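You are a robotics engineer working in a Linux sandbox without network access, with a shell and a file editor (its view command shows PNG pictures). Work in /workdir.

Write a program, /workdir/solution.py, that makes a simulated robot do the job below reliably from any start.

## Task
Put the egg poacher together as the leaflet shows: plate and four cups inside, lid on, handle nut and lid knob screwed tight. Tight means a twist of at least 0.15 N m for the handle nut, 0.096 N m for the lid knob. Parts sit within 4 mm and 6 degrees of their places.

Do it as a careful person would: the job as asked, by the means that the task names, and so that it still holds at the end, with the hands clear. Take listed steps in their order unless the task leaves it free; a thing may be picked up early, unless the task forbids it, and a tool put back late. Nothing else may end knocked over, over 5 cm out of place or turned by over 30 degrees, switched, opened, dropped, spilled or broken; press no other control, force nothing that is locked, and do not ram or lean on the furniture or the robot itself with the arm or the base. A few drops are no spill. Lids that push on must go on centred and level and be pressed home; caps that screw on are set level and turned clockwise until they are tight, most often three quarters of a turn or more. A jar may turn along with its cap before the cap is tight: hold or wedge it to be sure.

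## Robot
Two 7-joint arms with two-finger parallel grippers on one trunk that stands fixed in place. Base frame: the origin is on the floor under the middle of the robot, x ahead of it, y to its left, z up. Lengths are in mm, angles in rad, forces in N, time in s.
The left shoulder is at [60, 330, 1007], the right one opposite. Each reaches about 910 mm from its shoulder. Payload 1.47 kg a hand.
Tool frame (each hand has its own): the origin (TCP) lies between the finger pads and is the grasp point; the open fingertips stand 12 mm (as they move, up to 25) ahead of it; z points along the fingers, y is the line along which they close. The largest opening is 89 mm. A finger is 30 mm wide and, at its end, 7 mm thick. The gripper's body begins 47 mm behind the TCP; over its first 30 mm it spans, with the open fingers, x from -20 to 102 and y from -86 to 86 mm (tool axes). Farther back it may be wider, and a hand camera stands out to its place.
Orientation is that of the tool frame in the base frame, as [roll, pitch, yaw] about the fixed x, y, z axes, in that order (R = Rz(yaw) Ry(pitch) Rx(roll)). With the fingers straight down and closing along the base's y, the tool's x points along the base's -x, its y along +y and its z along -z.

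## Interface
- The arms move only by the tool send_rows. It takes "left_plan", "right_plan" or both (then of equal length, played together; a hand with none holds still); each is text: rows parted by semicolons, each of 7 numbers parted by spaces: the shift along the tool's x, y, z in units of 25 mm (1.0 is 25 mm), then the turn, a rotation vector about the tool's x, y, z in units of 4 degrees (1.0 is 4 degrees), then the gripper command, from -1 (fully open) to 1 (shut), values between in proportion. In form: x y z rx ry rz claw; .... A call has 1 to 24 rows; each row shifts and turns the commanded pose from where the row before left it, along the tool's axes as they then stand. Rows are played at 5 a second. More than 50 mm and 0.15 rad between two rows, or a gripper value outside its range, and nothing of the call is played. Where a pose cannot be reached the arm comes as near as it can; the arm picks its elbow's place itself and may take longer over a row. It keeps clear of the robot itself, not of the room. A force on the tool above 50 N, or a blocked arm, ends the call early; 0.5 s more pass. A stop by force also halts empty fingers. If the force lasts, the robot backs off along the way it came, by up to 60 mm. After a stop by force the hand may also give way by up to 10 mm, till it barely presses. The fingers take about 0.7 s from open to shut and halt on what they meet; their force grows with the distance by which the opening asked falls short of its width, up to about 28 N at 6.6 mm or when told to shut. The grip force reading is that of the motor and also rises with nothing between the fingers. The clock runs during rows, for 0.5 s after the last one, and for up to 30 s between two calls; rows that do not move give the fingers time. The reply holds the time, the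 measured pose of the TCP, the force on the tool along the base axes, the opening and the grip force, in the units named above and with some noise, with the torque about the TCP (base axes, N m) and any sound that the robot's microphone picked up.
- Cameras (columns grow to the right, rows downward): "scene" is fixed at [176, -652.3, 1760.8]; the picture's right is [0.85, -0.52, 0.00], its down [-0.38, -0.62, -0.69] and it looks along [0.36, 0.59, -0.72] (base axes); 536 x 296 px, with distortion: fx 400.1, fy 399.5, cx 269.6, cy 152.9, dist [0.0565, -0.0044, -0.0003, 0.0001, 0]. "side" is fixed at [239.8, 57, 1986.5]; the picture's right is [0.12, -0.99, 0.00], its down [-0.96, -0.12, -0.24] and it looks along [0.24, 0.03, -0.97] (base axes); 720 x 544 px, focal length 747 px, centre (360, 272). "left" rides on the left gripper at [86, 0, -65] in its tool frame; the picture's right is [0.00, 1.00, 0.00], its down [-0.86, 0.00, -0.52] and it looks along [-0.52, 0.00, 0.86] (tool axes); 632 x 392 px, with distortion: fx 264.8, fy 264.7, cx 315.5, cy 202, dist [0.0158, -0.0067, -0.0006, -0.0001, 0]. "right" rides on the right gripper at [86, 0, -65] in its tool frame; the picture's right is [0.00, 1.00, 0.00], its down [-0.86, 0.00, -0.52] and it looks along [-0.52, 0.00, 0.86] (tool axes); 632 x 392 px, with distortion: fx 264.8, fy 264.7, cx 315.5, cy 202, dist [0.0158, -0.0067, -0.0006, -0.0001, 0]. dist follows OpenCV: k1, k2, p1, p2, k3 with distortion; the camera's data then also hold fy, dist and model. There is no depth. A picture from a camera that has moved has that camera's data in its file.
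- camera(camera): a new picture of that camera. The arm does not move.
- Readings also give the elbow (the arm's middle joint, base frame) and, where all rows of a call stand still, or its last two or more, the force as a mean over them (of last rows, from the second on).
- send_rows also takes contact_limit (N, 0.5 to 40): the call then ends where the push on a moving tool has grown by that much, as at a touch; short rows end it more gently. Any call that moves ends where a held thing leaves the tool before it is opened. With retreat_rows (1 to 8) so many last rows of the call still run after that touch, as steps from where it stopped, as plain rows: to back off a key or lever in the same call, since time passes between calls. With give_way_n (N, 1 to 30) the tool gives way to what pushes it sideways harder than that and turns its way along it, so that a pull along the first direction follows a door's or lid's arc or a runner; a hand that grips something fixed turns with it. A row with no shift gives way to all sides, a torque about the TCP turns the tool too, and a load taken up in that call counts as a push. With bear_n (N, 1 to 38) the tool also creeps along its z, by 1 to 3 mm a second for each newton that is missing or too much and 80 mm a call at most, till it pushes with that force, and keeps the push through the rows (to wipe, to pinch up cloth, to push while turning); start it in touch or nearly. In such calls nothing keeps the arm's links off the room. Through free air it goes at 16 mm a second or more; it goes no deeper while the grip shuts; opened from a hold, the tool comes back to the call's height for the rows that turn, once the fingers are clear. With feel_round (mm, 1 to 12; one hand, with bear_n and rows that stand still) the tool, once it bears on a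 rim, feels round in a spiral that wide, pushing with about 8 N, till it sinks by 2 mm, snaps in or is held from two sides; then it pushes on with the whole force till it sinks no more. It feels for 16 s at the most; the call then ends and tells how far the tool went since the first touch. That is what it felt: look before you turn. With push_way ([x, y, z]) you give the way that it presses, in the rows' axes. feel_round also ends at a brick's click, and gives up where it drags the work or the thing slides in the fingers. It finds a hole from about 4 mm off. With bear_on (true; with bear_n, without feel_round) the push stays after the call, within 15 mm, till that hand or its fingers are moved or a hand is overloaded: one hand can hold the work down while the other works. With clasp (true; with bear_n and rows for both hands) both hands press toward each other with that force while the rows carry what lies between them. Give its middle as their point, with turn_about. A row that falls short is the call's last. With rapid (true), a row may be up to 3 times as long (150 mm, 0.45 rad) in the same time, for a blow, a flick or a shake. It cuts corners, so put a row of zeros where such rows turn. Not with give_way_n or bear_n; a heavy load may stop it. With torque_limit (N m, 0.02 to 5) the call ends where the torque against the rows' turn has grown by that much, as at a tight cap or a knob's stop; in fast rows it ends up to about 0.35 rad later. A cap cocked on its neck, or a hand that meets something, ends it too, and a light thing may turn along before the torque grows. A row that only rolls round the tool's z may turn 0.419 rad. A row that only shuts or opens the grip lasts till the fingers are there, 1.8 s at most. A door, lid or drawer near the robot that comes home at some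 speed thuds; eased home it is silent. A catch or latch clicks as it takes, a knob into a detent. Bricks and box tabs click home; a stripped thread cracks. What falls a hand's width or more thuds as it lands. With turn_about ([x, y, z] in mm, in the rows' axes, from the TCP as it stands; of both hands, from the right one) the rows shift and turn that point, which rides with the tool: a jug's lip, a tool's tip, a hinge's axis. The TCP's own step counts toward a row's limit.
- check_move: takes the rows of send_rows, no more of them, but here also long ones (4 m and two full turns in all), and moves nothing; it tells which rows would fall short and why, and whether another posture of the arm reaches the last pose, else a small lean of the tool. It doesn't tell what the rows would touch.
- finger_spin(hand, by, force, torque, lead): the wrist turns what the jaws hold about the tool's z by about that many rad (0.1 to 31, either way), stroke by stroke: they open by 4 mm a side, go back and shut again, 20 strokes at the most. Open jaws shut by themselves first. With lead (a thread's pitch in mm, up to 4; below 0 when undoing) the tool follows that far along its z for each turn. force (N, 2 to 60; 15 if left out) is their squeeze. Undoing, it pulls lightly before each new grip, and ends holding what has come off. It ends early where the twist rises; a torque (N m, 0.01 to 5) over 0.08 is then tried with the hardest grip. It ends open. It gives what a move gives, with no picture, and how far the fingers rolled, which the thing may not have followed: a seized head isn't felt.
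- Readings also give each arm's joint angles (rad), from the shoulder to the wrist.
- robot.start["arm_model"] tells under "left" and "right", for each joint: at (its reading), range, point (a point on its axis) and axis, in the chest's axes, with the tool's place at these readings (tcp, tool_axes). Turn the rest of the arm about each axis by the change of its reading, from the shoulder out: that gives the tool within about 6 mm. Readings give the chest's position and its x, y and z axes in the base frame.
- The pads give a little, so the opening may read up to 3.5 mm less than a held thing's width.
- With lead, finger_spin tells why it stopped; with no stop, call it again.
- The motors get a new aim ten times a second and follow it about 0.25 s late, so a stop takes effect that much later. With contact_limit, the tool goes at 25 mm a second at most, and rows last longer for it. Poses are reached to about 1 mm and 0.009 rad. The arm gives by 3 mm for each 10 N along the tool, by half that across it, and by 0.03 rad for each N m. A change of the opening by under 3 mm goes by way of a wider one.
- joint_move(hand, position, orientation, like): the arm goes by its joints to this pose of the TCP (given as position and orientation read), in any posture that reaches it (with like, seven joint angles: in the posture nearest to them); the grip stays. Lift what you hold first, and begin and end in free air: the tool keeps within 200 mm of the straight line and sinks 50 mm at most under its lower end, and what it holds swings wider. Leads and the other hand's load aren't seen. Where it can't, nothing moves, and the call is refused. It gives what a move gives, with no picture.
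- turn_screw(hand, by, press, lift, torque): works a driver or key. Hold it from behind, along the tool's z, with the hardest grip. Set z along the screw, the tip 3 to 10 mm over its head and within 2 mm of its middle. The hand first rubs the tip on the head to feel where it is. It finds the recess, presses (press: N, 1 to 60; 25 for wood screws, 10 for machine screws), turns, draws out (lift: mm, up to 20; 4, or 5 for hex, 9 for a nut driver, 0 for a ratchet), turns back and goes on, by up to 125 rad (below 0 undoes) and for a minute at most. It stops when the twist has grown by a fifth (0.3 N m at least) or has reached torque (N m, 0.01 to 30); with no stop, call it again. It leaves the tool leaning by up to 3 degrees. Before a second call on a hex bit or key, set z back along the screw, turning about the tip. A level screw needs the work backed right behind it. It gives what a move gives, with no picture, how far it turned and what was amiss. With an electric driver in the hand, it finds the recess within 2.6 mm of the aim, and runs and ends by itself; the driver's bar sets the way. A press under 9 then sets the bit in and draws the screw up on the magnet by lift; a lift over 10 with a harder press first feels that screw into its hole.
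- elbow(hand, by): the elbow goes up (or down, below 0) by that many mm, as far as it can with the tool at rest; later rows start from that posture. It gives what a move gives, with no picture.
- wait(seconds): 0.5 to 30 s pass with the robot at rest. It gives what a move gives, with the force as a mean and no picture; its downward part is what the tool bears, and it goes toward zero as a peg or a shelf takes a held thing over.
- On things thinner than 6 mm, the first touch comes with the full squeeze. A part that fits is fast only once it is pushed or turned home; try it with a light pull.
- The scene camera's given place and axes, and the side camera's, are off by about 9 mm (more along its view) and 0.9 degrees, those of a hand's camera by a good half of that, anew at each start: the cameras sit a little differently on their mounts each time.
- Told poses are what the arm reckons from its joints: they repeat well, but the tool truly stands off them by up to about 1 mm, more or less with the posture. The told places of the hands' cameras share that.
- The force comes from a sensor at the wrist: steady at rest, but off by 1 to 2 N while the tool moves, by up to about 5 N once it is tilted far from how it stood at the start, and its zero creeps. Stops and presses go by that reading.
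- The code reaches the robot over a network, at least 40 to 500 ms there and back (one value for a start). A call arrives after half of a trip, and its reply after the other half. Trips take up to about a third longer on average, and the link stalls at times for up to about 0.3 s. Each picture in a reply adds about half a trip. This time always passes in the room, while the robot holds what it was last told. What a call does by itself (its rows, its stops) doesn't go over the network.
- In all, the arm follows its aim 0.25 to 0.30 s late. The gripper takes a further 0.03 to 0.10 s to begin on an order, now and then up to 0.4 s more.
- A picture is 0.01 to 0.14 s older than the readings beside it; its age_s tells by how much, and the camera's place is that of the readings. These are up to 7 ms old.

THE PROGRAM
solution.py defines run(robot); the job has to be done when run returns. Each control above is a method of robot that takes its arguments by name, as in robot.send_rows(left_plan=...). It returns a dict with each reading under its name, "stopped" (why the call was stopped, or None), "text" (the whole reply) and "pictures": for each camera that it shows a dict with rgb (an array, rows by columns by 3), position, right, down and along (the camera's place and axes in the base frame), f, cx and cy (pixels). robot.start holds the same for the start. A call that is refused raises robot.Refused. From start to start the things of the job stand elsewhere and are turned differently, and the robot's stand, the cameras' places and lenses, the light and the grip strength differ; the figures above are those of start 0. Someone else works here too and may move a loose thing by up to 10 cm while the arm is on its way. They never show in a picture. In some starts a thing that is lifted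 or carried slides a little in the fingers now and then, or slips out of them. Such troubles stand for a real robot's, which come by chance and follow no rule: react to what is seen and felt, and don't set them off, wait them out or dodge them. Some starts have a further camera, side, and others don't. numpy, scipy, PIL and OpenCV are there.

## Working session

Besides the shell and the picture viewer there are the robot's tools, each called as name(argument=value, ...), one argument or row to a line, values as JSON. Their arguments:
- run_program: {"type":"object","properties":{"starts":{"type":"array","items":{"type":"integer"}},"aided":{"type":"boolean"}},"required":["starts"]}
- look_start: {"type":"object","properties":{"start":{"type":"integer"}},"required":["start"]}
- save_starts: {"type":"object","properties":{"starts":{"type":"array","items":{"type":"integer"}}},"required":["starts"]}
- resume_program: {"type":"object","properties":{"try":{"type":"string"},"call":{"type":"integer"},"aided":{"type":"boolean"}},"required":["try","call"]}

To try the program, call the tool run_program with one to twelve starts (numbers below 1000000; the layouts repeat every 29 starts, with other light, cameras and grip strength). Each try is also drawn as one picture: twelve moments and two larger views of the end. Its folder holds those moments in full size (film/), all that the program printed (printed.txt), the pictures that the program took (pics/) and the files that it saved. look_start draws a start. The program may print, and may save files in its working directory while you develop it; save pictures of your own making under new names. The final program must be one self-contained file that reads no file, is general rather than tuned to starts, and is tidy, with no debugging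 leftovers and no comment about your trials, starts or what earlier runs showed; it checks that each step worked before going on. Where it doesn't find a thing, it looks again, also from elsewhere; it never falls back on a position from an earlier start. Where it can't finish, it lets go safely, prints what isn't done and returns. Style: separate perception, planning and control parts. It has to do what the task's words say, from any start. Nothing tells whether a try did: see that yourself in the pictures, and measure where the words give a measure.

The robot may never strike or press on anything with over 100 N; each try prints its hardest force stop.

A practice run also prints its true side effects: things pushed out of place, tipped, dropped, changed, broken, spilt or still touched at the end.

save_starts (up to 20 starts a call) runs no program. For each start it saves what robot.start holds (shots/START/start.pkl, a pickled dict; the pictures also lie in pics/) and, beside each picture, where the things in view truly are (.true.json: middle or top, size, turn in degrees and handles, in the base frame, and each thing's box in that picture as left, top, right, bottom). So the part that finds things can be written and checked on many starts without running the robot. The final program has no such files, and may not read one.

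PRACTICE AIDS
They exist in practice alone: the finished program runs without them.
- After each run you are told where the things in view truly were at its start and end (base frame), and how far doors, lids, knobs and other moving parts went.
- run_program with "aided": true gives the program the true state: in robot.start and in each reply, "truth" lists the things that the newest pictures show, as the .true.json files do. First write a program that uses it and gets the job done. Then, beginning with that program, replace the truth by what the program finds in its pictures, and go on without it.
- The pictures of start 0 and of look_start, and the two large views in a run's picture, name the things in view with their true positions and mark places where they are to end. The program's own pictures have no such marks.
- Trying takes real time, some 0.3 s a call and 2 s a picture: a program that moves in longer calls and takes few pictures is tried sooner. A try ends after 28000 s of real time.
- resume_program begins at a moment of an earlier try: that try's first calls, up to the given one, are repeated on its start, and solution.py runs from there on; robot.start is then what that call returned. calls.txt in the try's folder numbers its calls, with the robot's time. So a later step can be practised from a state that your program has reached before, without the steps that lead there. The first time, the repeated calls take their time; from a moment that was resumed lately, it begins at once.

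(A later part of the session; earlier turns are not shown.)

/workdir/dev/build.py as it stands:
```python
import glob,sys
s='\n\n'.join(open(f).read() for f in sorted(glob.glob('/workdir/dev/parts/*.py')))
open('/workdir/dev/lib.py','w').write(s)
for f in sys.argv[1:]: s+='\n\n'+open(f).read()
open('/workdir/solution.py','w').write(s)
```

```bash
cd /workdir/dev; python3 build.py; cat parts/30_control.py parts/32_look.py
```

```text
# ======================================================================================
# Control: the arms
# ======================================================================================

class Trouble(Exception):
    """A step did not work out."""


class Link:
    """The robot with its newest readings."""

    def __init__(self, robot):
        self.robot, self.readings = robot, dict(robot.start)

    def call(self, control, **arguments):
        try:
            reply = getattr(self.robot, control)(**arguments)
        except self.robot.Refused as refusal:
            raise Trouble(f"{control} was refused: {refusal}") from refusal
        self.readings.update(reply)
        return reply


class Arm:
    """Moves one arm and its gripper."""

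    FULL_OPENING = 89.0

    def __init__(self, link, side):
        self.link, self.side = link, side
        chest = Pose(link.readings["chest position"], np.array(link.readings["chest axes"]).T)
        self.chain = Kinematics(link.readings["arm_model"][side], chest)
        self.offset, self.mount = np.zeros(3), None
        self.aim, self.asked_opening = self.pose, self.FULL_OPENING
        self.grip = self.taken_from = None
        self.first_pose = self.pose
        self.outward = np.sign(self.chain.shoulder[1]) * Y
        self.home = Pose(390 * X + 520 * self.outward + 1040 * Z, tool_axes(0))

    def _reading(self, name):
        return np.array(self.link.readings[f"{self.side}_{name}"], float)

    @property
    def pose(self):
        return Pose(self._reading("position") + self.offset,
                    Rotation.from_euler("xyz", self._reading("orientation")).as_matrix())

    opening = property(lambda self: float(self._reading("opening")))
    force = property(lambda self: self._reading("ft_force"))
    torque = property(lambda self: self._reading("wrist_torque"))
    at_home = property(lambda self: norm(self.pose.p - self.home.p) < 20)
    tangled = property(lambda self: abs(self._reading("joint angles")[2]) > 1.3)
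    stopped = property(lambda self: self.link.readings["stopped"])

    def _rows(self, poses):
        claw = np.clip(1 - 2 * self.asked_opening / self.FULL_OPENING, -1, 1)
        steps = [a.inverse() @ b for a, b in zip([self.aim] + poses, poses)]
        return ";".join(" ".join(f"{v:.5f}" for v in (*step.p / 25, *rotvec(step.R) / (4 * DEG), claw))
                        for step in steps)

    def can_follow(self, poses):
        rows = self._rows(poses[::-(len(poses) // 24 + 1)][::-1])
        return "every row is in reach" in self.link.call("check_move", **{f"{self.side}_plan": rows})["text"]

    def play(self, poses, **options):
        """Sends the tool through the poses, one row each; tells whether it got to the last."""
        for i in range(0, len(poses), 24):
            batch = poses[i:i + 24]
            reply = self.link.call("send_rows", **{f"{self.side}_plan": self._rows(batch)}, **options)
            self.aim = batch[-1]
            if reply["stopped"] or "out of reach" in reply["text"]:
                self.aim = self.pose
                return False
        return True

    def through(self, waypoints, step=35.0, turn_step=0.14):
        """Poses, a row apart, along straight lines through the waypoints, with a pause at each."""
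        poses = []
        for start, goal in zip([self.aim] + waypoints, waypoints):
            fine = [start] + self.chain.path(start, goal, 12)
            turn = 12 * max(a.angle_to(b) for a, b in zip(fine, fine[1:]))
            steps = int(np.ceil(max(norm(goal.p - start.p) / step, turn / turn_step, 1)))
            poses += self.chain.path(start, goal, steps) + [goal]
        return poses

    def move(self, goal, step=35.0, **options):
        return self.play(self.through([goal], step), **options)

    def back_off(self, distance=HOVER):
        """Draws the hand back along its fingers."""
        self.play(self.through([self.aim.backed(20), self.chain.drawn_in(self.aim.backed(distance))], step=12))

    def settle(self, goal, tolerance=0.4, tries=4):
        """Works off the joints' dead band until the measured pose is the goal."""
        for _ in range(tries):
            miss, turn = goal.p - self.pose.p, rotvec(goal.R @ self.pose.R.T)
            if norm(miss[:2]) < tolerance and abs(miss[2]) < 1 and norm(turn) < 0.4 * DEG:
                break
            self.play([self.aim.shifted(0.8 * miss).turned(0.6 * turn)])

    def jump(self, goal):
        """Goes by the joints into the preferred posture for a pose high above the work."""
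        angles = self.chain.posture(goal)
        if angles is None:
            raise Trouble(f"the {self.side} arm has no posture for a pose")
        self.link.call("joint_move", hand=self.side, position=(goal.p - self.offset).tolist(), like=angles.tolist(),
                       orientation=Rotation.from_matrix(goal.R).as_euler("xyz").tolist())
        self.aim = self.pose

    def set_opening(self, opening):
        self.asked_opening = opening
        self.play([self.aim])
        return self.opening

    def spin(self, **arguments):
        """Rolls what the jaws hold; gives how far they rolled and why they stopped, if they did."""
        reply = self.link.call("finger_spin", hand=self.side, **arguments)
        self.aim, self.asked_opening = self.pose, self.opening
        return reply["fingers rolled"], reply["stopped"]

    def view(self):
        """Takes a picture; once the mount is known, this ties the arm's readings to the camera's told place."""
        picture = self.link.call("camera", camera=self.side)["pictures"][self.side]
        view = View(picture, self.pose, self.opening, self.mount or Mount())
        if self.mount:
            correction = (view.tool.p - self.pose.p) * (0.4 if self.offset.any() else 1)
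            self.offset, self.aim = self.offset + correction, self.aim.shifted(correction)
        return view
# ======================================================================================
# Control: travelling and looking
# ======================================================================================

class Mover:
    """Takes the arms across the scene, with the idle one out of the way."""

    def __init__(self, scene, arms):
        self.scene, self.arms = scene, arms

    def travel(self, arm, goal, alone=True):
        for other in self.arms:
            if alone and other is not arm:
                self.go_home(other)
        for attempt in range(4):
            if attempt == 2 or attempt == 0 and not arm.can_follow(arm.through(route(self.scene, arm, goal))):
                self.untangle(arm)
            nearly_there = attempt and norm(arm.pose.p - goal.p) < 10
            arm.play(arm.through([goal] if nearly_there else route(self.scene, arm, goal)))
            self.check_load(arm)
            if arm.stopped:
                raise Trouble(f"the {arm.side} arm was stopped on its way")
            if norm(arm.pose.p - goal.p) < (8 if attempt else 2.5) and arm.pose.angle_to(goal) < 1.5 * DEG:
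                return
            arm.aim = arm.pose
        raise Trouble(f"the {arm.side} arm did not get where it was sent")

    def untangle(self, arm):
        """Brings an arm whose elbow has wandered round back into its preferred posture."""
        arm.move(arm.chain.drawn_in(arm.aim.at_height(arm.home.p[2])))
        for _ in range(2):
            self.check_load(arm)
            with contextlib.suppress(Trouble):
                arm.jump(arm.home)
                break
            arm.move(arm.home)
        self.check_load(arm)

    def go_home(self, arm):
        if not arm.at_home:
            self.travel(arm, arm.home, alone=False)

    def check_load(self, arm):
        for thing in self.scene.riders(arm):
            if arm.opening < arm.grip.hold.width - 4.5:
                thing.attach(None)
                thing.pose = thing.pose.shifted(min(self.scene.without(thing).relief().shortfall(thing.points), 0) * Z)
                raise Trouble(f"the {thing.part.name} slipped out of the fingers")


def calibrate_camera(arm, rough_board):
    """Turns the hand over the board's end to measure how its camera sits; gives the views and the board's pose."""
    for shift in (-50 * X + 300 * arm.outward, -90 * X + 340 * arm.outward, -70 * X + 200 * arm.outward):
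        place, views = rough_board.p + shift + 250 * Z, []
        for twist in np.array([-130, -45, 45, 130]) * DEG:
            arm.move(Pose(place, tool_axes(arm.chain.bearing(place) + twist)))
            views.append(arm.view())
        if result := calibrate(views, rough_board):
            arm.mount, board = result
            return views, board
    raise Trouble("the board was not found")


def survey(arms):
    """Looks over the counter with both hands."""
    views, boards, looking_down = [], [], tool_axes(0, lean_towards(X, 31 * DEG))
    for arm in arms:
        arm.move(arm.aim.at_height(1130))
    for arm in arms:
        arm.jump(Pose(610 * X + 290 * arm.outward + 1220 * Z, looking_down) @ Pose(-CAMERA_ON_TOOL.p))
        arm.play([arm.aim])
        views.append(arm.view())
    rough_board = find_board(views)
    for arm, overview in zip(arms, views[:]):
        round_views, board = calibrate_camera(arm, rough_board)
        overview.remount(arm.mount)
        arm.move(arm.home)
        views += round_views
        boards.append(board)
    return read_scene(views, Pose.upright(np.mean([board.p for board in boards], 0), np.mean([board.yaw for board in boards])))


class Lookout:
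    """Takes the cameras to where they are needed, and keeps the scene up to date."""

    def __init__(self, scene, arms, mover):
        self.scene, self.arms, self.mover = scene, arms, mover
        self.assembly_seen_by, self.searches, self.sure_enough = None, 0, FOUND

    def doubt(self):
        """After a trouble, has the pan measured anew and the next thing looked for more thoroughly."""
        self.assembly_seen_by, self.sure_enough = None, BEYOND_DOUBT

    def _views(self, arm, target, subjects, distance, count):
        views, screen = [], Screen(self.scene.without(*subjects).points)
        arm.asked_opening = arm.FULL_OPENING
        for tool in viewpoints(self.scene, arm, target, screen, distance, count):
            self.mover.travel(arm, tool)
            views.append(arm.view())
        return views

    def _look_for(self, thing):
        """Looks at the place where a thing was last seen, also from farther off if that leaves doubt; gives its fit."""
        target, views, fit = thing.pose @ (30 * X) if thing.part is HANDLE else thing.middle, [], None
        for distance in (140, 250):
            views += self._views(nearest_arm(self.arms, target), target, [thing], distance + 0.8 * thing.part.box[1, 1], 3)
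            fit = refind(views, self.scene, thing) if views else None
            if fit and certainty(fit) > BEYOND_DOUBT:
                break
        return fit

    def _look_closely(self, thing):
        """Follows a loose thing up from where it was last seen until it is in the middle of the views; gives its fit."""
        for _ in range(3):
            expected, fit = thing.middle, self._look_for(thing)
            if fit is None:
                break
            thing.pose = fit.pose
            if level_distance(thing.middle, expected) < 35:
                return fit
        return None

    def _search(self, thing):
        """Looks over the whole counter, each time from elsewhere; gives poses where a closer look may find the thing."""
        self.searches += 1
        views, others = [], self.scene.without(thing)
        for arm, (x, y) in itertools.product(self.arms, ((-140, 340), (60, 170))):
            target = self.scene.board.p + x * X + y * arm.outward + 70 * towards(2.4 * self.searches)
            views += self._views(arm, target, self.scene.things, 330, 2)
        views = unobstructed(views, self.scene, thing)
        fits = [fit_at(views, thing.part, place, others)
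                for place in likely_places(views, thing.part, others, self.scene.middle, WHOLE_COUNTER, 3)]
        poses = [fit.pose for fit in fits if certainty(fit) > WORTH_A_LOOK and not others.has(thing.part, fit.pose)]
        return poses + [Pose(self.scene.the(PAN).middle - thing.part.middle * X)]

    def locate(self, thing):
        """Finds how a loose thing lies, also if it has been moved or has fallen."""
        best, sure_enough, self.sure_enough = (0, thing.pose), self.sure_enough, FOUND
        for searched in range(3):
            for thing.pose in self._search(thing) if searched else [thing.pose]:
                if (fit := self._look_closely(thing)) and certainty(fit) > best[0]:
                    best = (certainty(fit), fit.pose)
                if best[0] > sure_enough:
                    return
            thing.pose = best[1]
            if searched and best[0]:
                return
        raise Trouble(f"the {thing.part.name} was not found")

    def confirm(self, arm, thing, spread):
        """Checks in one picture that a thing is still there, and corrects its pose."""
        fit = track([arm.view()], self.scene, thing, spread)
        if fit.count > 30:
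            if certainty(fit) < STILL_THERE:
                raise Trouble(f"the {thing.part.name} is not where it was")
            thing.pose = fit.pose

    def in_hand(self, arm, thing):
        """Measures how a thing sits between the fingers; gives the view."""
        view = arm.view()
        fit = track_in_hand(view, self.scene, thing, Pose(thing.pose @ arm.grip.centre, arm.pose.R))
        if fit.score < 0.18:
            raise Trouble(f"the {thing.part.name} has shifted too far in the fingers")
        thing.pose = fit.pose
        return view

    def confirm_assembly(self, view):
        fit = assembly_fit([view], self.scene, (1, 1, 0.3, 0, 0, 0.5)).search().polish()
        if fit.count > 150 and fit.score < 0.12:
            raise Trouble("the pan is not where it was")

    def measure_assembly(self, arm, target):
        """Measures where the pan stands, with a close look at that point of it; gives the views."""
        pan = self.scene.the(PAN)
        local = pan.pose.inverse() @ target
        for distance in (185, 300, 185, 185):
            target = pan.pose @ local
            views = self._views(arm, target, [pan] + self.scene.riders(pan), distance, 3)
            fit = refind_assembly(views, self.scene)
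            if fit.score > 0.2:
                pan.pose = fit.pose
                if distance < 200 and level_distance(pan.pose @ local, target) < 40:
                    self.assembly_seen_by = arm
                    return views
        raise Trouble("the pan was not found")
```

```bash
cd /workdir/dev; cat exp/trace.py exp/e13.py t_stuck.py; sed -n 1,200p common.py | grep -n "^def " ; ls ../runs/028_start217
```

```text
import pickle, time, traceback, os
np.set_printoptions(suppress=True,precision=1,linewidth=250)
LOG=open('log.txt','w'); NC=[0]; NP=[0]; LINK=[None]; SHOTS=[]; TRUTH={}; DEPTH=[0]; JOB=[None]
def log(*a): print(f'{NC[0]:4d}/{NP[0]:3d}'+' '*DEPTH[0],*a,file=LOG,flush=True)
NAMES={PAN:'poacher pan',HANDLE:'pan handle',NUT:'handle nut',PLATE:'cup plate',CUP:'egg cup',LID:'poacher lid',KNOB:'lid knob'}
def ps(p): return f'{p.p} y{p.yaw/DEG:.0f} t{p.tilt/DEG:.1f}'
def mvec(m): return m and np.r_[m.error.p,rotvec(m.error.R),m.told.p]
def vs_truth(part,pose):
    T=[t for t in LINK[0].readings.get('truth',[]) if t['name']==NAMES[part]]; m=pose@part.middle
    if not T: return ''
    t=min(T,key=lambda t:norm(m-t['centre'])); return f"| err {m-t['centre']} y{t['yaw']:.0f} t{t['tilt']:.0f}"
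def show(v):
    if isinstance(v,Fit): return f'fit {ps(v.pose)} s{v.score:.2f} n{v.count} ch{v.change[:3]}{v.change[3:]/DEG} '+((f'c{colour_share(v.views,v.shape,v.pose):.2f} ' if v.shape.colour else '')+vs_truth(v.shape,v.pose) if v.shape in NAMES else vs_truth(PAN,v.pose))
    if isinstance(v,Transfer):
        t=v.goal@v.grip.pose; return f'<{v.arm.side} c{v.cost:.1f} gap{v.gap} w{v.grip.hold.width} g{v.grip.pose.p} lean{180-t.tilt/DEG:.0f} tw{v.arm.chain.twist(t)/DEG:.0f} -> {ps(v.goal)}>'
    if isinstance(v,Thing): return v.part.name
    if isinstance(v,Step): return 'step '+v.part.name
    if isinstance(v,Arm): return v.side
    if isinstance(v,Pose): return ps(v)
    return ''
_call=Link.call
def call(self,control,**kw):
    LINK[0]=self; r=_call(self,control,**kw); NC[0]+=1
    side=kw.get('hand') or kw.get('camera') or ('left' if 'left_plan' in kw else 'right')
    if control=='camera': self.last=r['pictures'][side]; NP[0]+=1
    elif control=='check_move':
        if 'every row is in reach' not in r['text']: log('  CHECK',r['text'][:200].replace('\n',' '))
    elif r['stopped'] or control in('finger_spin','joint_move') or 'out of reach' in r['text']:
        log('  .',control,{k:v for k,v in kw.items() if k in('by','contact_limit','bear_n')},str(r['stopped']).replace('the force on the tool changed by as much as was asked','touch').split('; the comm')[0].replace('stopped in ','')[:110],'OUT OF REACH'*('out of reach' in r['text']),r.get('fingers rolled',''),'p',np.array(r[side+'_position']),'F',r[side+'_ft_force'],'Tz',r[side+'_wrist_torque'][2],'op',r[side+'_opening'])
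    for l in r['text'].split('\n'):
        if 'sound' in l or 'heard' in l: log('  SOUND',l[:150])
    return r
Link.call=call
def state(job):
    sc=job.scene; idx=lambda h: None if h is None else (h.side if isinstance(h,Arm) else sc.things.index(h))
    return dict(board=sc.board.matrix,leaflet=sc.leaflet.matrix,things=[(t.part.name,t.pose.matrix,idx(t.host)) for t in sc.things])
_view=Arm.view
def view(self):
    v=_view(self); p=dict(self.link.last); p['rgb']=cv2.imencode('.png',p['rgb'])[1]
    p.update(opening=self.opening,side=self.side,mount=mvec(self.mount),truth=self.link.readings.get('truth'),state=state(JOB[0]) if JOB[0] else None,n=NP[0],tool=self.pose.matrix)
    pickle.dump(p,open('views.pkl','ab')); return v
Arm.view=view
def trace(owner,name,after=None,before=True):
    f=getattr(owner,name) if owner else globals()[name]
    def g(*a,**k):
        head=name+' '+' '.join(filter(None,[show(v) for v in a if before or isinstance(v,Thing)]))
        if before: log(head)
        DEPTH[0]+=1; t0=time.process_time()
        try: r=f(*a,**k)
        except Trouble as e:
            if not hasattr(e,'seen'): log('TROUBLE',e); e.seen=1
            raise
        finally: DEPTH[0]-=1
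        dt=time.process_time()-t0
        if after or not before: log(' =',head if not before else name,show(r) or ('None' if r is None and not after else ''),after(*a) if after else '','%.0fs'%dt if dt>6 else '')
        return r
    setattr(owner,name,g) if owner else globals().update({name:g})
for n in ('refind','track','refind_assembly','track_in_hand'): trace(None,n,before=False)
for n in ('locate','_search'): trace(Lookout,n)
for n in ('put_down','hand_over','slide','screw'): trace(Hands,n)
_strokes=Hands._strokes
def strokes(self,thing,plan,step):
    out=[]
    try:
        for t in _strokes(self,thing,plan,step): out.append('%d@%s'%(t*100,rel(step))); yield t
    finally: log('  strokes',*out)
def rel(step):
    T={t['name']:t for t in LINK[0].readings.get('truth',[])}
    try: return '%.0f'%((T[NAMES[step.host]]['yaw']-T[NAMES[step.part]]['yaw']-REL0[0]+180)%360-180)
    except KeyError: return ''
Hands._strokes=strokes; REL0=[0]; _screw=Hands.screw
def screw(self,thing,plan,step):
    REL0[0]=0; REL0[0]=float(rel(step) or 0); return _screw(self,thing,plan,step)
Hands.screw=screw
trace(Hands,'grasp',lambda s,t,p:f'op {p.arm.opening} local {(p.grip.pose@t.local).p}')
trace(Hands,'seat',lambda s,t,p,st:f'at {t.pose.p-p.goal.p} F {p.arm.force}',before=False)
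for n in ('parking','handover','putting_down'): trace(TransferPlanner,n,before=False)
trace(Job,'_check',lambda s,a,t,st,*_:'misfit %s'%(np.array(st.misfit(t.local))/[1,1,DEG]),before=False)
_persist=Job._persist
def persist(self,action,*a):
    JOB[0]=self; link=self.arms[0].link
    if action.__name__=='_prepare':
        log('board',ps(self.scene.board),[a.offset for a in self.arms])
        for t in self.scene.things: log('  ',t.part.name,ps(t.pose))
    self.arms[0].play([self.arms[0].aim])
    pickle.dump(dict(state(self),readings={k:v for k,v in link.readings.items() if k!='pictures'},arms=[(a.offset,mvec(a.mount),a.aim.matrix,a.asked_opening) for a in self.arms],n=NC[0],np=NP[0]),open(f'state{NC[0]}.pkl','wb'))
    log('=====',action.__name__,*map(show,a),'t=%.0f'%link.readings['time']); return _persist(self,action,*a)
Job._persist=persist
_calibrate=calibrate
def calibrate(*a):
    r=_calibrate(*a); log('calibrate',r and (r[0].told.p,r[0].error.p,r[1].p)); return r
_run=run
def run(robot):
    try: _run(robot)
    except Exception: log(traceback.format_exc()); print(traceback.format_exc()[-600:])
    log('END t=%.0f cpu=%.0f'%(LINK[0].readings['time'],time.process_time()))
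# deliberate drops at random points of the carries, to exercise the recovery
_travel13=Mover.travel; DROPS={}; RNG=[None]
def travel13(self,arm,goal,alone=True):
    load=self.scene.riders(arm)
    if load and load[0].part is not PAN:
        if RNG[0] is None: RNG[0]=np.random.default_rng(int(abs(arm.mount.error.p[0])*1e6))
        r=RNG[0]; thing=load[0]
        if DROPS.get(thing,0)<1 and r.random()<0.45:
            DROPS[thing]=DROPS.get(thing,0)+1
            for other in self.arms:
                if alone and other is not arm: self.go_home(other)
            poses=arm.through(route(self.scene,arm,goal))
            if arm.can_follow(poses):
                cut=int(r.integers(max(len(poses)//3,1),len(poses)))
                arm.play(poses[:cut]); self.check_load(arm); log('DROP',thing.part.name,cut,len(poses),ps(thing.pose))
                rest=[p for p in poses[cut:cut+2] if p.p[2]>=arm.aim.p[2]-1] or [arm.aim]
                arm.asked_opening=min(arm.grip.hold.width+14,89); arm.play(rest); arm.move(arm.aim.backed(12)); arm.set_opening(0); self.check_load(arm)
    return _travel13(self,arm,goal,alone)
Mover.travel=travel13
Job.ATTEMPTS=9
from common import *
import lib,time,sys
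from lib import *
def show(v):
    if v is None: return 'None'
    t=v.goal@v.grip.pose; return f'<{v.arm.side} c{v.cost:.1f} gap{v.gap} w{v.grip.hold.width} g{v.grip.pose.p} lean{180-t.tilt/DEG:.0f} -> {ps(v.goal)}>'
for run,n,part in (('023_start66',82,CUP),('023_start84',53,NUT),('023_start79',44,NUT)):
    V=run_views(run); sc=scene_from(V[n]['state']); arms=arms_of(run); step=next(s for s in STEPS if s.part is part)
    th=max((t for t in sc.all(part) if t.host is None),key=lambda t:t.pose.tilt)
    print(run,ps(th.pose),'pan',ps(sc.the(PAN).pose),'local',sc.the(PAN).pose.inverse()@th.middle)
    P=TransferPlanner(sc,arms,th,step); t0=time.time()
    for arm in arms:
        site=P.site(arm,th.pose); G=P.grips; st=arm.chain.strain(th.pose.matrix@G.matrices); ok=[i for i in np.flatnonzero(np.isfinite(st))[::3] if site.room(G.all[i])[0] and not fouls_part(part,G.all[i]) and site.in_reach(G.all[i])]
        print(arm.side,np.isfinite(st).sum(),len(ok),sorted({(G.all[i].hold.width,round(G.leans(Pose())[i]/DEG)) for i in ok}))
    print(' park',show(P.parking()),time.time()-t0)
    h=P.handover(); print(' hand',h and list(map(show,h)),time.time()-t0)
    print(' lies',show(P.parking(th.pose)),time.time()-t0)
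    cv2.imwrite(f'/tmp/s_{run[-2:]}.png',zoom(rv(V[n-1]),th.middle,90))
cv2.imwrite('/tmp/m.png',np.hstack([cv2.imread(f'/tmp/s_{k}.png') for k in (66,84,79)]))
2:def load(s):
4:def truth(s):
10:def shots(s,run='005'):
14:def mkview(p,mount=np.zeros(6)):
20:def views5(s):
23:def zoom(v,centre,half,size=450,pts=(),gain=1,lines=(),col=(0,0,255)):
36:def scene_of(s):
41:def ps(p): return f'{p.p.round(1)} yaw {np.degrees(p.yaw):.1f} tilt {np.degrees(p.tilt):.1f}'
42:def PM(m):
44:def scene_from(d):
52:def run_views(run):
58:def rv(p):
62:def arms_of(run):
65:def first_views(run,n=10):
67:def runs(pat): return sorted(d.split('/')[-2] for d in glob.glob(f'/workdir/runs/{pat}*/views.pkl'))
69:def mvec(m):
71:def unfiltered(P):
80:def raw_first(run):
calls.txt
film
film.png
log.txt
pics
printed.txt
solution.py
state27.pkl
state270.pkl
state358.pkl
state409.pkl
state86.pkl
views.pkl
```

```bash
cd /workdir/runs; cat 028_start217/printed.txt; grep -n "DROP" 028_start217/log.txt; tail -60 028_start217/log.txt | cut -c1-230
```

```text
Trying again: the handle slipped out of the fingers.
Trying again: the handle would not go in.
Trying again: the cup slipped out of the fingers.
Trying again: the cup slipped out of the fingers.
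Trying again: the cup slipped out of the fingers.
Trying again: the hand met something on its way to the cup.
Trying again: the hand met something on its way to the cup.
Trying again: the hand met something on its way to the cup.
Trying again: the hand met something on its way to the cup.
Trying again: the hand met something on its way to the cup.
Not fitted: cup, lid, lid knob; the hand met something on its way to the cup.
40: 109/ 28  DROP handle 14 16 [684.8 -63.8 862.2] y-89 t0.1
132: 431/ 79  DROP cup 18 22 [480.5 -19.7 858.7] y180 t0.4
176: 579/111  DROP cup 12 22 [ 627.2 -111.3  857.6] y147 t7.1
229: 737/144  DROP cup 10 15 [660.   -5.8 836.6] y-33 t0.2
 752/147   = refind cup fit [696.3  18.8 822.5] y-88 t106.5 s0.48 n559 ch[-0.1  0.1 -0. ][-0.6  0.1  0.2] c0.85 | err [ 3.3  0.9 -0.1] y23 t107  29s
 752/147  = parking  None  
 752/147  = handover    
 752/147 hand_over cup <left c3.1 gap6 w57.6 g[ -3.8 -12.8  15.8] lean65 tw-53 -> [421.9  24.4 862.3] y-173 t65.2> <right c3.1 gap16 w57.6 g[-0.2 -0.3 44.5] lean65 tw-52 -> [421.9  24.4 862.3] y-173 t65.2>
 752/147  grasp cup <left c3.1 gap6 w57.6 g[ -3.8 -12.8  15.8] lean65 tw-53 -> [421.9  24.4 862.3] y-173 t65.2>
 755/148    = track cup fit [696.4  18.9 822.5] y-88 t106.6 s0.42 n203 ch[ 0.1  0.2 -0. ][0.  0.1 0.2] c0.82 | err [ 3.4  1.1 -0.1] y23 t107  
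 757/149    = track cup fit [696.4  18.9 822.5] y-88 t106.7 s0.44 n247 ch[ 0. -0. -0.][-0.   0.1 -0. ] c0.81 | err [ 3.5  1.1 -0.1] y23 t107  
 758/149     . send_rows {'contact_limit': 4} row 4 (left hand): touch   p [709.4  27.8 838.3] F [-0.7, 0.7, 0.9] Tz -0.03 op 64.0
 759/149   TROUBLE the hand met something on its way to the cup
 760/149 locate cup
 769/152   = refind cup fit [696.3  18.6 822.6] y-88 t106.2 s0.47 n598 ch[-0.  0.  0.][-0.1  0.1  0.2] c0.86 | err [3.3 0.8 0.2] y23 t107  6s
 769/152  = parking  None  
 769/152  = handover    
 769/152 hand_over cup <left c3.1 gap6 w57.6 g[ -3.8 -12.8  15.8] lean87 tw10 -> [401.5  24.6 898. ] y-162 t87.2> <right c3.1 gap16 w57.6 g[ 0.1  0.4 44.5] lean87 tw80 -> [401.5  24.6 898. ] y-162 t87.2>
 769/152  grasp cup <left c3.1 gap6 w57.6 g[ -3.8 -12.8  15.8] lean87 tw10 -> [401.5  24.6 898. ] y-162 t87.2>
 772/153    = track cup fit [696.3  18.5 822.7] y-88 t106.3 s0.44 n200 ch[ 0.  -0.1 -0. ][0.  0.1 0. ] c0.82 | err [3.4 0.8 0.2] y23 t107  
 774/154    = track cup fit [696.6  19.2 822.7] y-88 t106.4 s0.45 n249 ch[ 0.3  0.5 -0.1][ 0.   0.2 -0.4] c0.82 | err [3.7 1.2 0.2] y23 t107  
 775/154     . send_rows {'contact_limit': 4} row 4 (left hand): touch   p [708.4  26.8 838.6] F [-0.9, 1.0, 0.3] Tz -0.04 op 64.0
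 776/154   TROUBLE the hand met something on its way to the cup
 777/154 locate cup
 786/157   = refind cup fit [696.2  18.5 822.6] y-87 t106.9 s0.46 n598 ch[-0. -0.  0.][0.1 0.1 0. ] c0.82 | err [ 3.2  0.8 -0.1] y23 t107  6s
 786/157  = parking  None  
 786/157  = handover    
 786/157 hand_over cup <left c3.0 gap6 w57.6 g[ -3.8 -12.8  15.8] lean65 tw-53 -> [422.   24.4 862.3] y-173 t65.2> <right c3.0 gap16 w57.6 g[-0.1 -0.4 44.5] lean65 tw-37 -> [422.   24.4 862.3] y-173 t65.2>
 786/157  grasp cup <left c3.0 gap6 w57.6 g[ -3.8 -12.8  15.8] lean65 tw-53 -> [422.   24.4 862.3] y-173 t65.2>
 789/158    = track cup fit [696.2  18.5 822.5] y-88 t106.9 s0.44 n202 ch[-0. -0. -0.][ 0.   0.  -0.1] c0.81 | err [ 3.2  0.8 -0.1] y23 t107  
 791/159    = track cup fit [696.1  18.7 822.5] y-88 t106.9 s0.47 n250 ch[-0.1  0.  -0. ][-0.  -0.1 -0.4] c0.80 | err [ 3.1  0.8 -0.2] y23 t107  
 792/159     . send_rows {'contact_limit': 4} row 4 (left hand): touch   p [708.6  27.1 838.1] F [-1.4, 1.2, 0.5] Tz -0.02 op 64.0
 793/159   TROUBLE the hand met something on its way to the cup
 794/159 locate cup
 803/162   = refind cup fit [696.4  18.8 822.5] y-88 t106.2 s0.45 n597 ch[-0.   0.1 -0. ][-0.4  0.   0.2] c0.85 | err [3.5 0.9 0.1] y23 t107  
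 803/162  = parking  None  
 803/162  = handover    
 803/162 hand_over cup <left c3.1 gap6 w57.6 g[ -3.8 -12.8  15.8] lean87 tw2 -> [521.5  24.6 952. ] y-162 t87.2> <right c3.1 gap16 w57.6 g[ 0.   0.4 44.5] lean87 tw103 -> [521.5  24.6 952. ] y-162 t87.2>
 803/162  grasp cup <left c3.1 gap6 w57.6 g[ -3.8 -12.8  15.8] lean87 tw2 -> [521.5  24.6 952. ] y-162 t87.2>
 806/163    = track cup fit [696.5  18.6 822.5] y-87 t106.3 s0.44 n203 ch[ 0. -0. -0.][0.  0.1 0.3] c0.82 | err [3.5 0.9 0. ] y23 t107  
 808/164    = track cup fit [696.3  19.1 822.5] y-88 t106.5 s0.50 n254 ch[-0.2  0.3 -0.1][ 0.   0.3 -0.7] c0.80 | err [ 3.4  1.1 -0. ] y23 t107  
 809/164     . send_rows {'contact_limit': 4} row 4 (left hand): touch   p [708.4  27.4 838.4] F [-0.8, 1.0, 0.5] Tz -0.03 op 64.0
 810/164   TROUBLE the hand met something on its way to the cup
 811/164 locate cup
 820/167   = refind cup fit [696.2  18.8 822.7] y-88 t106.6 s0.48 n595 ch[-0.  0. -0.][ 0.2  0.1 -0. ] c0.88 | err [3.2 1.  0.2] y23 t107  6s
 820/167  = parking  None  
 820/167  = handover    
 820/167 hand_over cup <left c3.1 gap6 w57.6 g[ -3.8 -12.8  15.8] lean65 tw-53 -> [422.   24.4 862.3] y-173 t65.2> <right c3.1 gap16 w57.6 g[-0.1 -0.4 44.5] lean65 tw-37 -> [422.   24.4 862.3] y-173 t65.2>
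 820/167  grasp cup <left c3.1 gap6 w57.6 g[ -3.8 -12.8  15.8] lean65 tw-53 -> [422.   24.4 862.3] y-173 t65.2>
 823/168    = track cup fit [696.4  18.7 822.7] y-88 t106.7 s0.44 n202 ch[ 0.2 -0.1 -0. ][0.  0.1 0.1] c0.80 | err [3.4 0.9 0.2] y23 t107  
 825/169    = track cup fit [696.5  19.1 822.7] y-88 t106.7 s0.45 n249 ch[ 0.1  0.2 -0. ][ 0.   0.1 -0.4] c0.80 | err [3.5 1.1 0.1] y23 t107  
 826/169     . send_rows {'contact_limit': 4} row 5 (left hand): touch   p [708.9  27.3 838.5] F [-0.4, 0.2, 0.6] Tz -0.01 op 63.7
 827/169   TROUBLE the hand met something on its way to the cup
 828/169 locate cup
 837/172   = refind cup fit [696.4  18.7 822.7] y-88 t106.4 s0.47 n595 ch[-0.   0.1 -0. ][-0.   0.1  0.1] c0.88 | err [3.4 0.9 0.2] y23 t107  
 837/172  = parking  None  
 837/172  = handover    
 837/172 hand_over cup <left c3.1 gap6 w57.6 g[ -3.8 -12.8  15.8] lean65 tw-53 -> [421.9  24.4 862.3] y-173 t65.2> <right c3.1 gap16 w57.6 g[-0.2 -0.3 44.5] lean65 tw-52 -> [421.9  24.4 862.3] y-173 t65.2>
 837/172  grasp cup <left c3.1 gap6 w57.6 g[ -3.8 -12.8  15.8] lean65 tw-53 -> [421.9  24.4 862.3] y-173 t65.2>
 840/173    = track cup fit [696.4  18.4 822.7] y-88 t106.4 s0.45 n203 ch[ 0.  -0.2 -0. ][0.  0.1 0.1] c0.76 | err [3.4 0.7 0.2] y23 t107  
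 842/174    = track cup fit [696.4  18.9 822.7] y-88 t106.6 s0.45 n248 ch[ 0.   0.4 -0. ][-0.   0.1 -0.3] c0.79 | err [3.5 1.1 0.1] y23 t107  
 843/174     . send_rows {'contact_limit': 4} row 4 (left hand): touch   p [708.5  27.7 838.4] F [-0.4, 0.3, 0.6] Tz -0.02 op 64.0
 844/174   TROUBLE the hand met something on its way to the cup
 851/174 END t=1820 cpu=424
```

```bash
cd /workdir/runs; cat 028_start219/printed.txt; grep -n "DROP" 028_start219/log.txt; tail -36 028_start219/log.txt | cut -c1-260
```

```text
Trying again: the cup slipped out of the fingers.
Trying again: the handle slipped out of the fingers.
Trying again: the handle slipped out of the fingers.
Trying again: the handle nut slipped out of the fingers.
Trying again: the handle nut slipped out of the fingers.
Trying again: the plate slipped out of the fingers.
Trying again: the cup slipped out of the fingers.
Trying again: the right arm did not get where it was sent.
Trying again: the right arm did not get where it was sent.
Trying again: the right arm did not get where it was sent.
Trying again: the right arm did not get where it was sent.
Trying again: the right arm did not get where it was sent.
Trying again: the right arm did not get where it was sent.
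Trying again: the right arm did not get where it was sent.
Not fitted: cup, lid, lid knob; the right arm did not get where it was sent.
26:  57/ 18  DROP cup 13 14 [ 480.9 -198.9  769.4] y60 t0.1
36:  92/ 26  DROP handle 10 16 [ 509.1 -246.2  864.3] y-69 t4.8
221: 752/171  DROP cup 13 24 [ 624.9 -301.8  855.8] y7 t0.2
 872/192    CHECK right hand would fall short: row 18 (row 18: the arm is stretched; short by 17.0 mm and 0.0 rad; no clear posture reaches the last pose from here; it does with the tool turned by [0.0, -0.262, -0.017]
 874/192    . joint_move {} None   p [ 389.3 -519.8 1040.2] F [-0.2, 0.0, -1.1] Tz 0.01 op 77.6
 875/192    . send_rows {} None OUT OF REACH  p [ 691.6 -294.5  853.1] F [-0.5, -0.3, -0.9] Tz 0.0 op 77.6
 876/192    . send_rows {} None OUT OF REACH  p [ 694.  -297.4  845.5] F [-0.2, -0.2, -1.2] Tz 0.0 op 77.6
 878/192    . joint_move {} None   p [ 389.8 -520.2 1040.5] F [-0.3, -0.5, -0.9] Tz -0.01 op 77.6
 879/192    . send_rows {} None OUT OF REACH  p [ 692.3 -294.8  851.4] F [-0.6, -0.3, -1.6] Tz -0.01 op 77.6
 880/192    . send_rows {} None OUT OF REACH  p [ 693.6 -296.4  845.1] F [-0.4, -0.2, -1.2] Tz 0.0 op 77.6
 880/192  TROUBLE the right arm did not get where it was sent
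 881/192   . send_rows {} None OUT OF REACH  p [ 693.4 -296.6  848.6] F [-0.9, -0.2, -1.4] Tz -0.01 op 77.6
 881/192 locate cup
 890/195   = refind cup fit [ 656.8 -291.4  767.2] y41 t69.1 s0.55 n687 ch[-0.1  0.  -0. ][0.6 0.1 0.1] c0.82 | err [ 0.3 -1.5  0.3] y-86 t69  
 890/195  = parking  <right c5.3 gap20 w57.6 g[-12.8   3.8  38.2] lean50 tw2 -> [480.   60.  748.7] y60 t0.0>  
 890/195 grasp cup <right c5.3 gap20 w57.6 g[-12.8   3.8  38.2] lean50 tw2 -> [480.   60.  748.7] y60 t0.0>
 891/195    CHECK right hand would fall short: row 18 (row 18: the arm is stretched; short by 17.0 mm and 0.0 rad; no clear posture reaches the last pose from here; it does with the tool turned by [0.0, -0.262, -0.017]
 893/195    . joint_move {} None   p [ 390.3 -520.2 1040.6] F [-0.5, -0.4, -1.2] Tz 0.01 op 77.6
 894/195    . send_rows {} None OUT OF REACH  p [ 692.1 -295.3  853.4] F [-0.5, -0.1, -1.4] Tz 0.0 op 78.0
 895/195    . send_rows {} None OUT OF REACH  p [ 692.9 -297.4  845.4] F [-0.3, -0.1, -1.5] Tz 0.0 op 77.6
 897/195    . joint_move {} None   p [ 389.4 -520.  1040.6] F [-0.3, -0.6, -1.3] Tz 0.01 op 77.6
 898/195    . send_rows {} None OUT OF REACH  p [ 691.5 -296.5  853.1] F [-0.4, -0.2, -2.3] Tz 0.0 op 77.6
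 899/195    . send_rows {} None OUT OF REACH  p [ 693.1 -297.5  846.4] F [-0.5, -0.5, -1.3] Tz -0.01 op 77.6
 899/195  TROUBLE the right arm did not get where it was sent
 900/195   . send_rows {} None OUT OF REACH  p [ 693.2 -297.1  848.6] F [-0.4, -0.3, -1.2] Tz -0.02 op 77.6
 900/195 locate cup
 909/198   = refind cup fit [ 656.8 -291.5  766.9] y41 t69.2 s0.54 n685 ch[-0.1  0.  -0. ][0.8 0.  0.2] c0.77 | err [ 0.3 -1.7  0. ] y-86 t69  
 909/198  = parking  <right c5.3 gap20 w57.6 g[-12.8   3.8  38.2] lean50 tw2 -> [480.   60.  748.4] y60 t0.0>  
 909/198 grasp cup <right c5.3 gap20 w57.6 g[-12.8   3.8  38.2] lean50 tw2 -> [480.   60.  748.4] y60 t0.0>
 910/198    CHECK right hand would fall short: row 18 (row 18: the arm is stretched; short by 17.0 mm and 0.0 rad; no clear posture reaches the last pose from here; it does with the tool turned by [0.0, -0.262, -0.017]
 912/198    . joint_move {} None   p [ 389.8 -519.8 1039.9] F [-0.2, -0.3, -1.3] Tz 0.01 op 78.0
 913/198    . send_rows {} None OUT OF REACH  p [ 691.5 -296.5  853.3] F [-0.5, -0.3, -1.1] Tz 0.0 op 78.0
 914/198    . send_rows {} None OUT OF REACH  p [ 693.7 -297.5  843. ] F [-0.5, -0.3, -1.3] Tz -0.01 op 77.6
 916/198    . joint_move {} None   p [ 389.4 -519.5 1040. ] F [-0.1, -0.5, -1.0] Tz 0.01 op 77.6
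 917/198    . send_rows {} None OUT OF REACH  p [ 692.8 -297.1  855.2] F [-0.5, -0.6, -1.2] Tz -0.03 op 78.0
 918/198    . send_rows {} None OUT OF REACH  p [ 693.3 -297.4  844. ] F [-0.5, -0.3, -1.4] Tz -0.02 op 78.0
 918/198  TROUBLE the right arm did not get where it was sent
 919/198   . send_rows {} None OUT OF REACH  p [ 693.3 -297.4  847.1] F [-0.3, -0.3, -1.4] Tz -0.01 op 78.0
 926/198 END t=2145 cpu=571
```

```bash
cd /workdir/dev; cat parts/20_kin.py parts/05_models.py parts/06_hand.py parts/07_steps.py
```

```text
# ======================================================================================
# Planning: the arms' reach
# ======================================================================================

class Kinematics:
    """One arm's chain, for judging reach and choosing postures."""

    REACH = 643.0

    def __init__(self, model, chest):
        self.zero = np.array(model["at"])
        self.limits = np.array(model["range"])
        self.points = chest @ np.array(model["point"])
        self.axes = unit(np.array(model["axis"]) @ chest.R.T)
        self.tool = chest @ Pose(model["tcp"], np.array(model["tool_axes"]).T)
        self.shoulder = self.points[0]

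    def forward(self, angles):
        """The tool's pose, and a point on and the direction of each joint's axis."""
        turn, shift = np.eye(3), np.zeros(3)
        points, axes = np.empty((7, 3)), np.empty((7, 3))
        for i in range(7):
            points[i], axes[i] = turn @ self.points[i] + shift, turn @ self.axes[i]
            turn = turn @ rotation(self.axes[i] * (angles[i] - self.zero[i]))
            shift = points[i] - turn @ self.points[i]
        return Pose(shift, turn) @ self.tool, points, axes

    def bearing(self, point):
        return azimuth(point - self.shoulder)

    def twist(self, pose):
        """The tool's heading from straight away from the shoulder; about the last joint's angle."""
        return wrap(heading_and_lean(pose.R)[0] - self.bearing(pose.p))

    def wrist(self, tcp, along):
        """About where the wrist's centre is when the tool stands there and points along that."""
        away = tcp - self.shoulder
        return tcp - 247 * along - 76 * unit(away - along * (away * along).sum(-1, keepdims=True))

    def strain(self, tools, most_lean=65 * DEG):
        """How awkward each tool pose (4 x 4) is for the arm; infinite if it is beyond it."""
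        tcp, along = tools[..., :3, 3], tools[..., :3, 2]
        lean = np.arccos(np.clip(-along[..., 2], -1, 1))
        heading = np.arctan2(tools[..., 1, 0] + tools[..., 0, 1], tools[..., 0, 0] - tools[..., 1, 1])
        twist, stretch = abs(wrap(heading - self.bearing(tcp))), norm(self.wrist(tcp, along) - self.shoulder)
        cost = (lean / (30 * DEG)) ** 2 + (twist / (125 * DEG)) ** 4 + np.maximum(stretch - self.REACH + 25, 0) ** 2 / 400
        return np.where((lean < most_lean) & (twist < 155 * DEG) & (stretch < self.REACH) & (stretch > 230), cost, np.inf)

    def drawn_in(self, pose):
        """The pose, shifted level towards the shoulder as far as is needed to reach it."""
        wrist = self.wrist(pose.p, pose.z) - self.shoulder
        excess = norm(wrist[:2]) - np.sqrt(self.REACH ** 2 - wrist[2] ** 2)
        return pose.shifted(-max(excess, 0) * towards(azimuth(wrist)))

    def path(self, start, goal, steps):
        """Poses on a straight line, turning the way round that the wrist can follow."""
        leans = [heading_and_lean(pose.R)[1] for pose in (start, goal)]
        headings = [self.twist(pose) + self.bearing(pose.p) for pose in (start, goal)]
        return [Pose(start.p + t * (goal.p - start.p),
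                     tool_axes(headings[0] + t * (headings[1] - headings[0]),
                               leans[0] + t * (leans[1] - leans[0])))
                for t in np.arange(1, steps + 1) / steps]

    def _step(self, angles, goal):
        tool, points, axes = self.forward(angles)
        miss = np.r_[(goal.p - tool.p) / 300, cv2.Rodrigues(goal.R @ tool.R.T)[0].ravel()]
        jacobian = np.vstack([np.cross(axes, tool.p - points).T / 300, axes.T])
        weighted = jacobian * [1, 1, 0.15, 1, 1, 1, 1]
        change = weighted.T @ np.linalg.solve(jacobian @ weighted.T + 2e-3 * np.eye(6), miss)
        change *= min(1.0, 0.5 / max(abs(change).max(), 1e-9))
        return np.clip(angles + change, self.limits[:, 0] + 0.3, self.limits[:, 1] - 0.3), norm(miss)

    def posture(self, goal):
        """Joint angles with the elbow up that reach the pose with room to spare, or None."""
        angles = np.array([0, 0, 0, 1.6, 0, 1.5, 0.0])
        angles[0] = self.bearing(goal.p - 250 * goal.z) * np.sign(self.axes[0, 2])
        for pose in self.path(self.forward(angles)[0], goal, 6):
            angles, _ = self._step(angles, pose)
        for _ in range(14):
            angles, miss = self._step(angles, goal)
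            if miss < 2e-3:
                return angles if abs(angles[2]) < 0.9 else None
        return None
def warmth(rgb):
    """Above 0.2 on wood, below 0 on the blue board."""
    return (rgb[..., 0] - rgb[..., 2]) / (rgb[..., 0] + rgb[..., 2] + 10)


def unclipped(rgb):
    return np.clip((252 - rgb[..., 0]) / 12, 0, 1)


def tint(rgb):
    """About zero on both the counter and the board, above zero on yellow, below it on red-brown."""
    return unclipped(rgb) * (np.log(rgb + 6) @ np.float32([-1.7, 2.7, -1.0]))


def yellowness(rgb):
    return np.clip(tint(rgb) / 0.6, 0, 1) * np.clip(0.5 + warmth(rgb) / 0.15, 0, 1)


def brownness(rgb):
    return np.clip(1 - abs(tint(rgb) + 0.4) / 0.4, 0, 1)


def blackness(rgb):
    return np.clip(1 - abs(warmth(rgb)) / 0.4, 0, 1) * np.clip(1.3 - rgb.mean(-1) / 130, 0, 1)


USUAL_BOARD_HEIGHT, BOARD_THICKNESS, BOARD_BEVEL = 750.0, 10.0, 1.6
COUNTER_FRONT = 250.0
BOARD_HALF = np.array([150.0, 420.0])
BOARD_RIBS = [Shape(2, block((-114, -76), 5, (0, 12)).moved(Pose(y * Y))) for y in (-215, -345)]
LEAFLET = Shape(8, block((0, 300), 210, (-2, 0)).moved(Pose(R=rotation(-60 * DEG * Y))))

PAN_STUD, THREAD_PITCH = 128 * X, 1.0
PLATE_HOLES = [Pose.upright(49 * towards(angle), angle) for angle in full_circle(4) + 45 * DEG]

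PAN = Part("pan", 3,
           Round((0, 0), (83, 0), (83, 46), (90, 46), (90.4, 75), (86.2, 75), (86.2, 49.5), (80, 49.5), (80, 4), (0, 4)),
           block((90, 141), 11.2, (58, 62)), block((122, 134), 6, (62, 74.6)),
           Round((0, 74.6), (3, 74.6), (3, 92), (0, 92), frame=Pose(PAN_STUD)),
           outline=75, tilts=[(0, 1)], holds=[Hold((0, 87.6, 68), 5.6, 8)])
HANDLE = Part("handle", 2,
              Round((0, 38), (8.3, 38), (11.7, 46), (11.7, 160), (7.8, 168), (0, 168),
                    frame=Pose(R=rotation(90 * DEG * Y))),
              Square((8, -7.5), (12.9, -7.5), (12.9, 7.5), (6.45, 7.5), (6.15, -5.5)), block((12.9, 38), 7.8, (-4.2, 4.2)),
              outline=0, tilts=[(0, 2)], colour=brownness, axis=X, telltale=36,
              holds=[Hold((0, 0, 0), 26, 6, sides=(0, 180)), Hold((95, 0, 0), 23.4, 8, for_fitting=False),
                     Hold((135, 0, 0), 23.4, 8, for_fitting=False)])
NUT = Part("handle nut", 1.5, Round((2.75, 0), (7.5, 0), (7.5, 5), (11.2, 6), (11.2, 14.8), (2.75, 14.8)),
           outline=13, tilts=[(0, 1), (58, 20), (90, 20), (180, 1)], colour=yellowness,
           holds=[Hold((0, 0, 10.5), 22.4, 5.5), Hold((0, 0, 2), 15, 2.5, for_fitting=False)])
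PLATE = Part("plate", 3.5, Round((0, 0), (85, 0), (85, 2), (6.8, 2), (6.4, 22.5), (0, 22.5)),
             *[Hole(25.7, hole.p + 2 * Z) for hole in PLATE_HOLES],
             outline=2, tilts=[(0, 1), (4.5, 8)], period=np.pi / 2, telltale=78, holds=[Hold((0, 0, 14), 14, 9)])
CUP = Part("cup", 2.5, Round((0, 0), (17.5, 0), (23.5, 25.5), (29.5, 25.5), (29.5, 28.4), (22.2, 28.4), (15.5, 2), (0, 2)),
           block((24.3, 27.5), 8.5, (28.4, 46)),
           outline=26, tilts=[(0, 1), (20, 12), (69, 30), (162, 12)], colour=yellowness,
           holds=[Hold((0, 0, 27), 57.6, 4, squeeze=6), Hold((0, 0, 8), 39, 5, for_fitting=False),
                  Hold((23, 0, 44.6), 17, 6, sides=(0,), cost=4), Hold((12, 0, 27), 56, 3, for_fitting=False, cost=5),
                  Hold((0, 22.8, 26), 13.4, 4, for_fitting=False, cost=5)])
LID = Part("lid", 3, Round((0, 0), (83, 0), (83, 7), (90.6, 7), (90.6, 9.7), (82.1, 9.9), (81, 8), (80, 10.3), (11, 25), (10.6, 39.3),
                           (3, 39.3), (3, 52), (0, 52)),
           outline=9, tilts=[(0, 1), (4.5, 8)], telltale=22, holds=[Hold((0, 0, 34), 22, 6)])
KNOB = Part("lid knob", 2, Round((0, 12), (3.2, 12), (3.2, 0), (11, 0), (11, 14), (18.9, 17), (18.9, 25.5), (10, 29.3), (0, 30)),
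            outline=23, tilts=[(0, 1), (65, 24), (90, 24), (180, 1)], colour=blackness,
            holds=[Hold((0, 0, 21.5), 37.4, 7.5), Hold((0, 0, 5), 22, 5, for_fitting=False)])
# ======================================================================================
# Models: the hand
# ======================================================================================

CAMERA_ON_TOOL = Pose((86, 0, -65), rotation(-31.14 * DEG * Y) @ rotation(90 * DEG * Z))
FINGER_OFFSET = np.array([0, 0.4, 0])
OPEN_FINGER_EDGES = np.array([[(-14.8, 44.45, 5), (-14.8, 44.45, -16)], [(10, 44.45, 11), (-10, 44.45, 11)],
                              [(16, 51.05, 7), (16, 51.05, -3)], [(14, 50, 11.7), (14, 47, 11.7)]])


def tip_reach(opening):
    """How far the fingertips stand ahead of the TCP; they swing on 55 mm links."""
    return np.sqrt(55.0 ** 2 - (opening / 2 - 8.1) ** 2) - 29.5


def finger_outlines(opening):
    """Corner points (tool frame) of convex pieces that cover the fingers in a hand camera's picture."""
    tip, pieces = tip_reach(opening), []
    for sign in (1, -1):
        for stations in (((0, 0, 8), (34, 0, 13)), ((32, -1, 13), (38, -4, 25), (60, -22, 30))):
            pieces.append(np.array([(x, sign * (opening / 2 + y), tip - back)
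                                    for back, *span in stations for y in span for x in (-16, 16)]))
    return pieces


@cache
def hand_boxes(width, opening):
    """Boxes (tool frame) round all that the hand sweeps as it comes in at that opening and shuts to that width."""
    tip, half = tip_reach(width), opening / 2
    fingers = [[(-15, width / 2, -50), (15, half + 7, tip)], [(-17, width / 2, -50), (17, half + 16, tip - 8)]]
    mirrored = [[(low[0], -high[1], low[2]), (high[0], -low[1], high[2])] for low, high in fingers]
    behind = [[(back, -wide, end), (front, wide, start)] for back, front, wide, start, end in (
        (-17, 17, half + 28, tip - 43, -80), (-10, 10, half + 42, tip - 54, -90), (-10, 10, 54 + 0.72 * half, tip - 61, -100),
        (-26, 36, 53, -46, -150), (-59, 0, 20, -77, -120), (36, 110, 15, -62, -125), (-42, 42, 52, -100, -280))]
    return np.array(fingers + mirrored + behind, float)


def box_points(boxes, per_edge=2):
    """A lattice of points through each box; just the corners by default."""
    shares = np.indices((per_edge,) * 3).reshape(3, -1).T / (per_edge - 1)
    return (boxes[:, :1] + shares * (boxes[:, 1:] - boxes[:, :1])).reshape(-1, 3)


def any_within(points, boxes, margin):
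    low, high = boxes[:, 0] - margin, boxes[:, 1] + margin
    points = points[((points > low.min(0)) & (points < high.max(0))).all(1)]
    return any(((points > a) & (points < b)).all(1).any() for a, b in zip(low, high))
# ======================================================================================
# Models: the leaflet's steps
# ======================================================================================

@dataclass(frozen=True)
class Step:
    """A step of the leaflet: a part goes straight down onto one of the seats on its host.

    It may first touch `entry` above the seat, and is on its way in once it is within `slack` of
    it; `push` is the most force that this takes. A part with a `thread` is then screwed down
    by that length and tightened with the `twist` (N m). Its host is kept from turning along
    by a `press` (N) on the part, or is `steadied` by the other hand.
    """

    part: Part
    host: Part
    seats: tuple
    entry: float
    slack: float
    push: float
    thread: float = 0.0
    twist: float = 0.0
    press: float = 0.0
    steadied: bool = False

    hover = property(lambda self: self.entry + 10)

    def free_seats(self, scene):
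        host = scene.the(self.host)
        taken = [thing.local.p for thing in scene.all(self.part) if thing.host is host]
        return [host.pose @ seat for seat in self.seats if all(norm(seat.p - place) > 20 for place in taken)]

    def nearest_seat(self, local):
        return min(self.seats, key=lambda seat: level_distance(local.p, seat.p) + 10 * local.angle_to(seat))

    def misfit(self, local):
        """How far a pose in the host's frame is beside and above the nearest seat, and turned from it."""
        seat = self.nearest_seat(local)
        return level_distance(local.p, seat.p), local.p[2] - seat.p[2], local.angle_to(seat) if self.part.features else local.tilt

    def accepts(self, local):
        """Whether a part with that pose in the host's frame is on a seat, or on the thread above it."""
        aside, above, turn = self.misfit(local)
        leeway = 2.2 if self.thread or self.part is HANDLE else 1
        return aside < 3 * leeway and abs(above) < 3.5 + self.thread and turn < 4.5 * DEG * leeway


def seats_round(point, count):
    return tuple(Pose.upright(point, yaw) for yaw in full_circle(count))


HANDLE_STEP = Step(HANDLE, PAN, (Pose(PAN_STUD + 69.5 * Z),), entry=30, slack=4, push=6)
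STEPS = [HANDLE_STEP,
         Step(NUT, PAN, seats_round(PAN_STUD + 77.5 * Z, 12), entry=14.5, slack=10, push=3, thread=6.5, twist=0.18, steadied=True),
         Step(PLATE, PAN, seats_round(49.5 * Z, 4), entry=26, slack=4, push=4),
         Step(CUP, PLATE, tuple(hole.shifted(-23 * Z) for hole in PLATE_HOLES), entry=25, slack=9, push=3),
         Step(LID, PAN, seats_round(68 * Z, 12), entry=8, slack=3.5, push=6),
         Step(KNOB, LID, seats_round(40 * Z, 12), entry=12, slack=7.5, push=3, thread=3, twist=0.135, press=13)]
```

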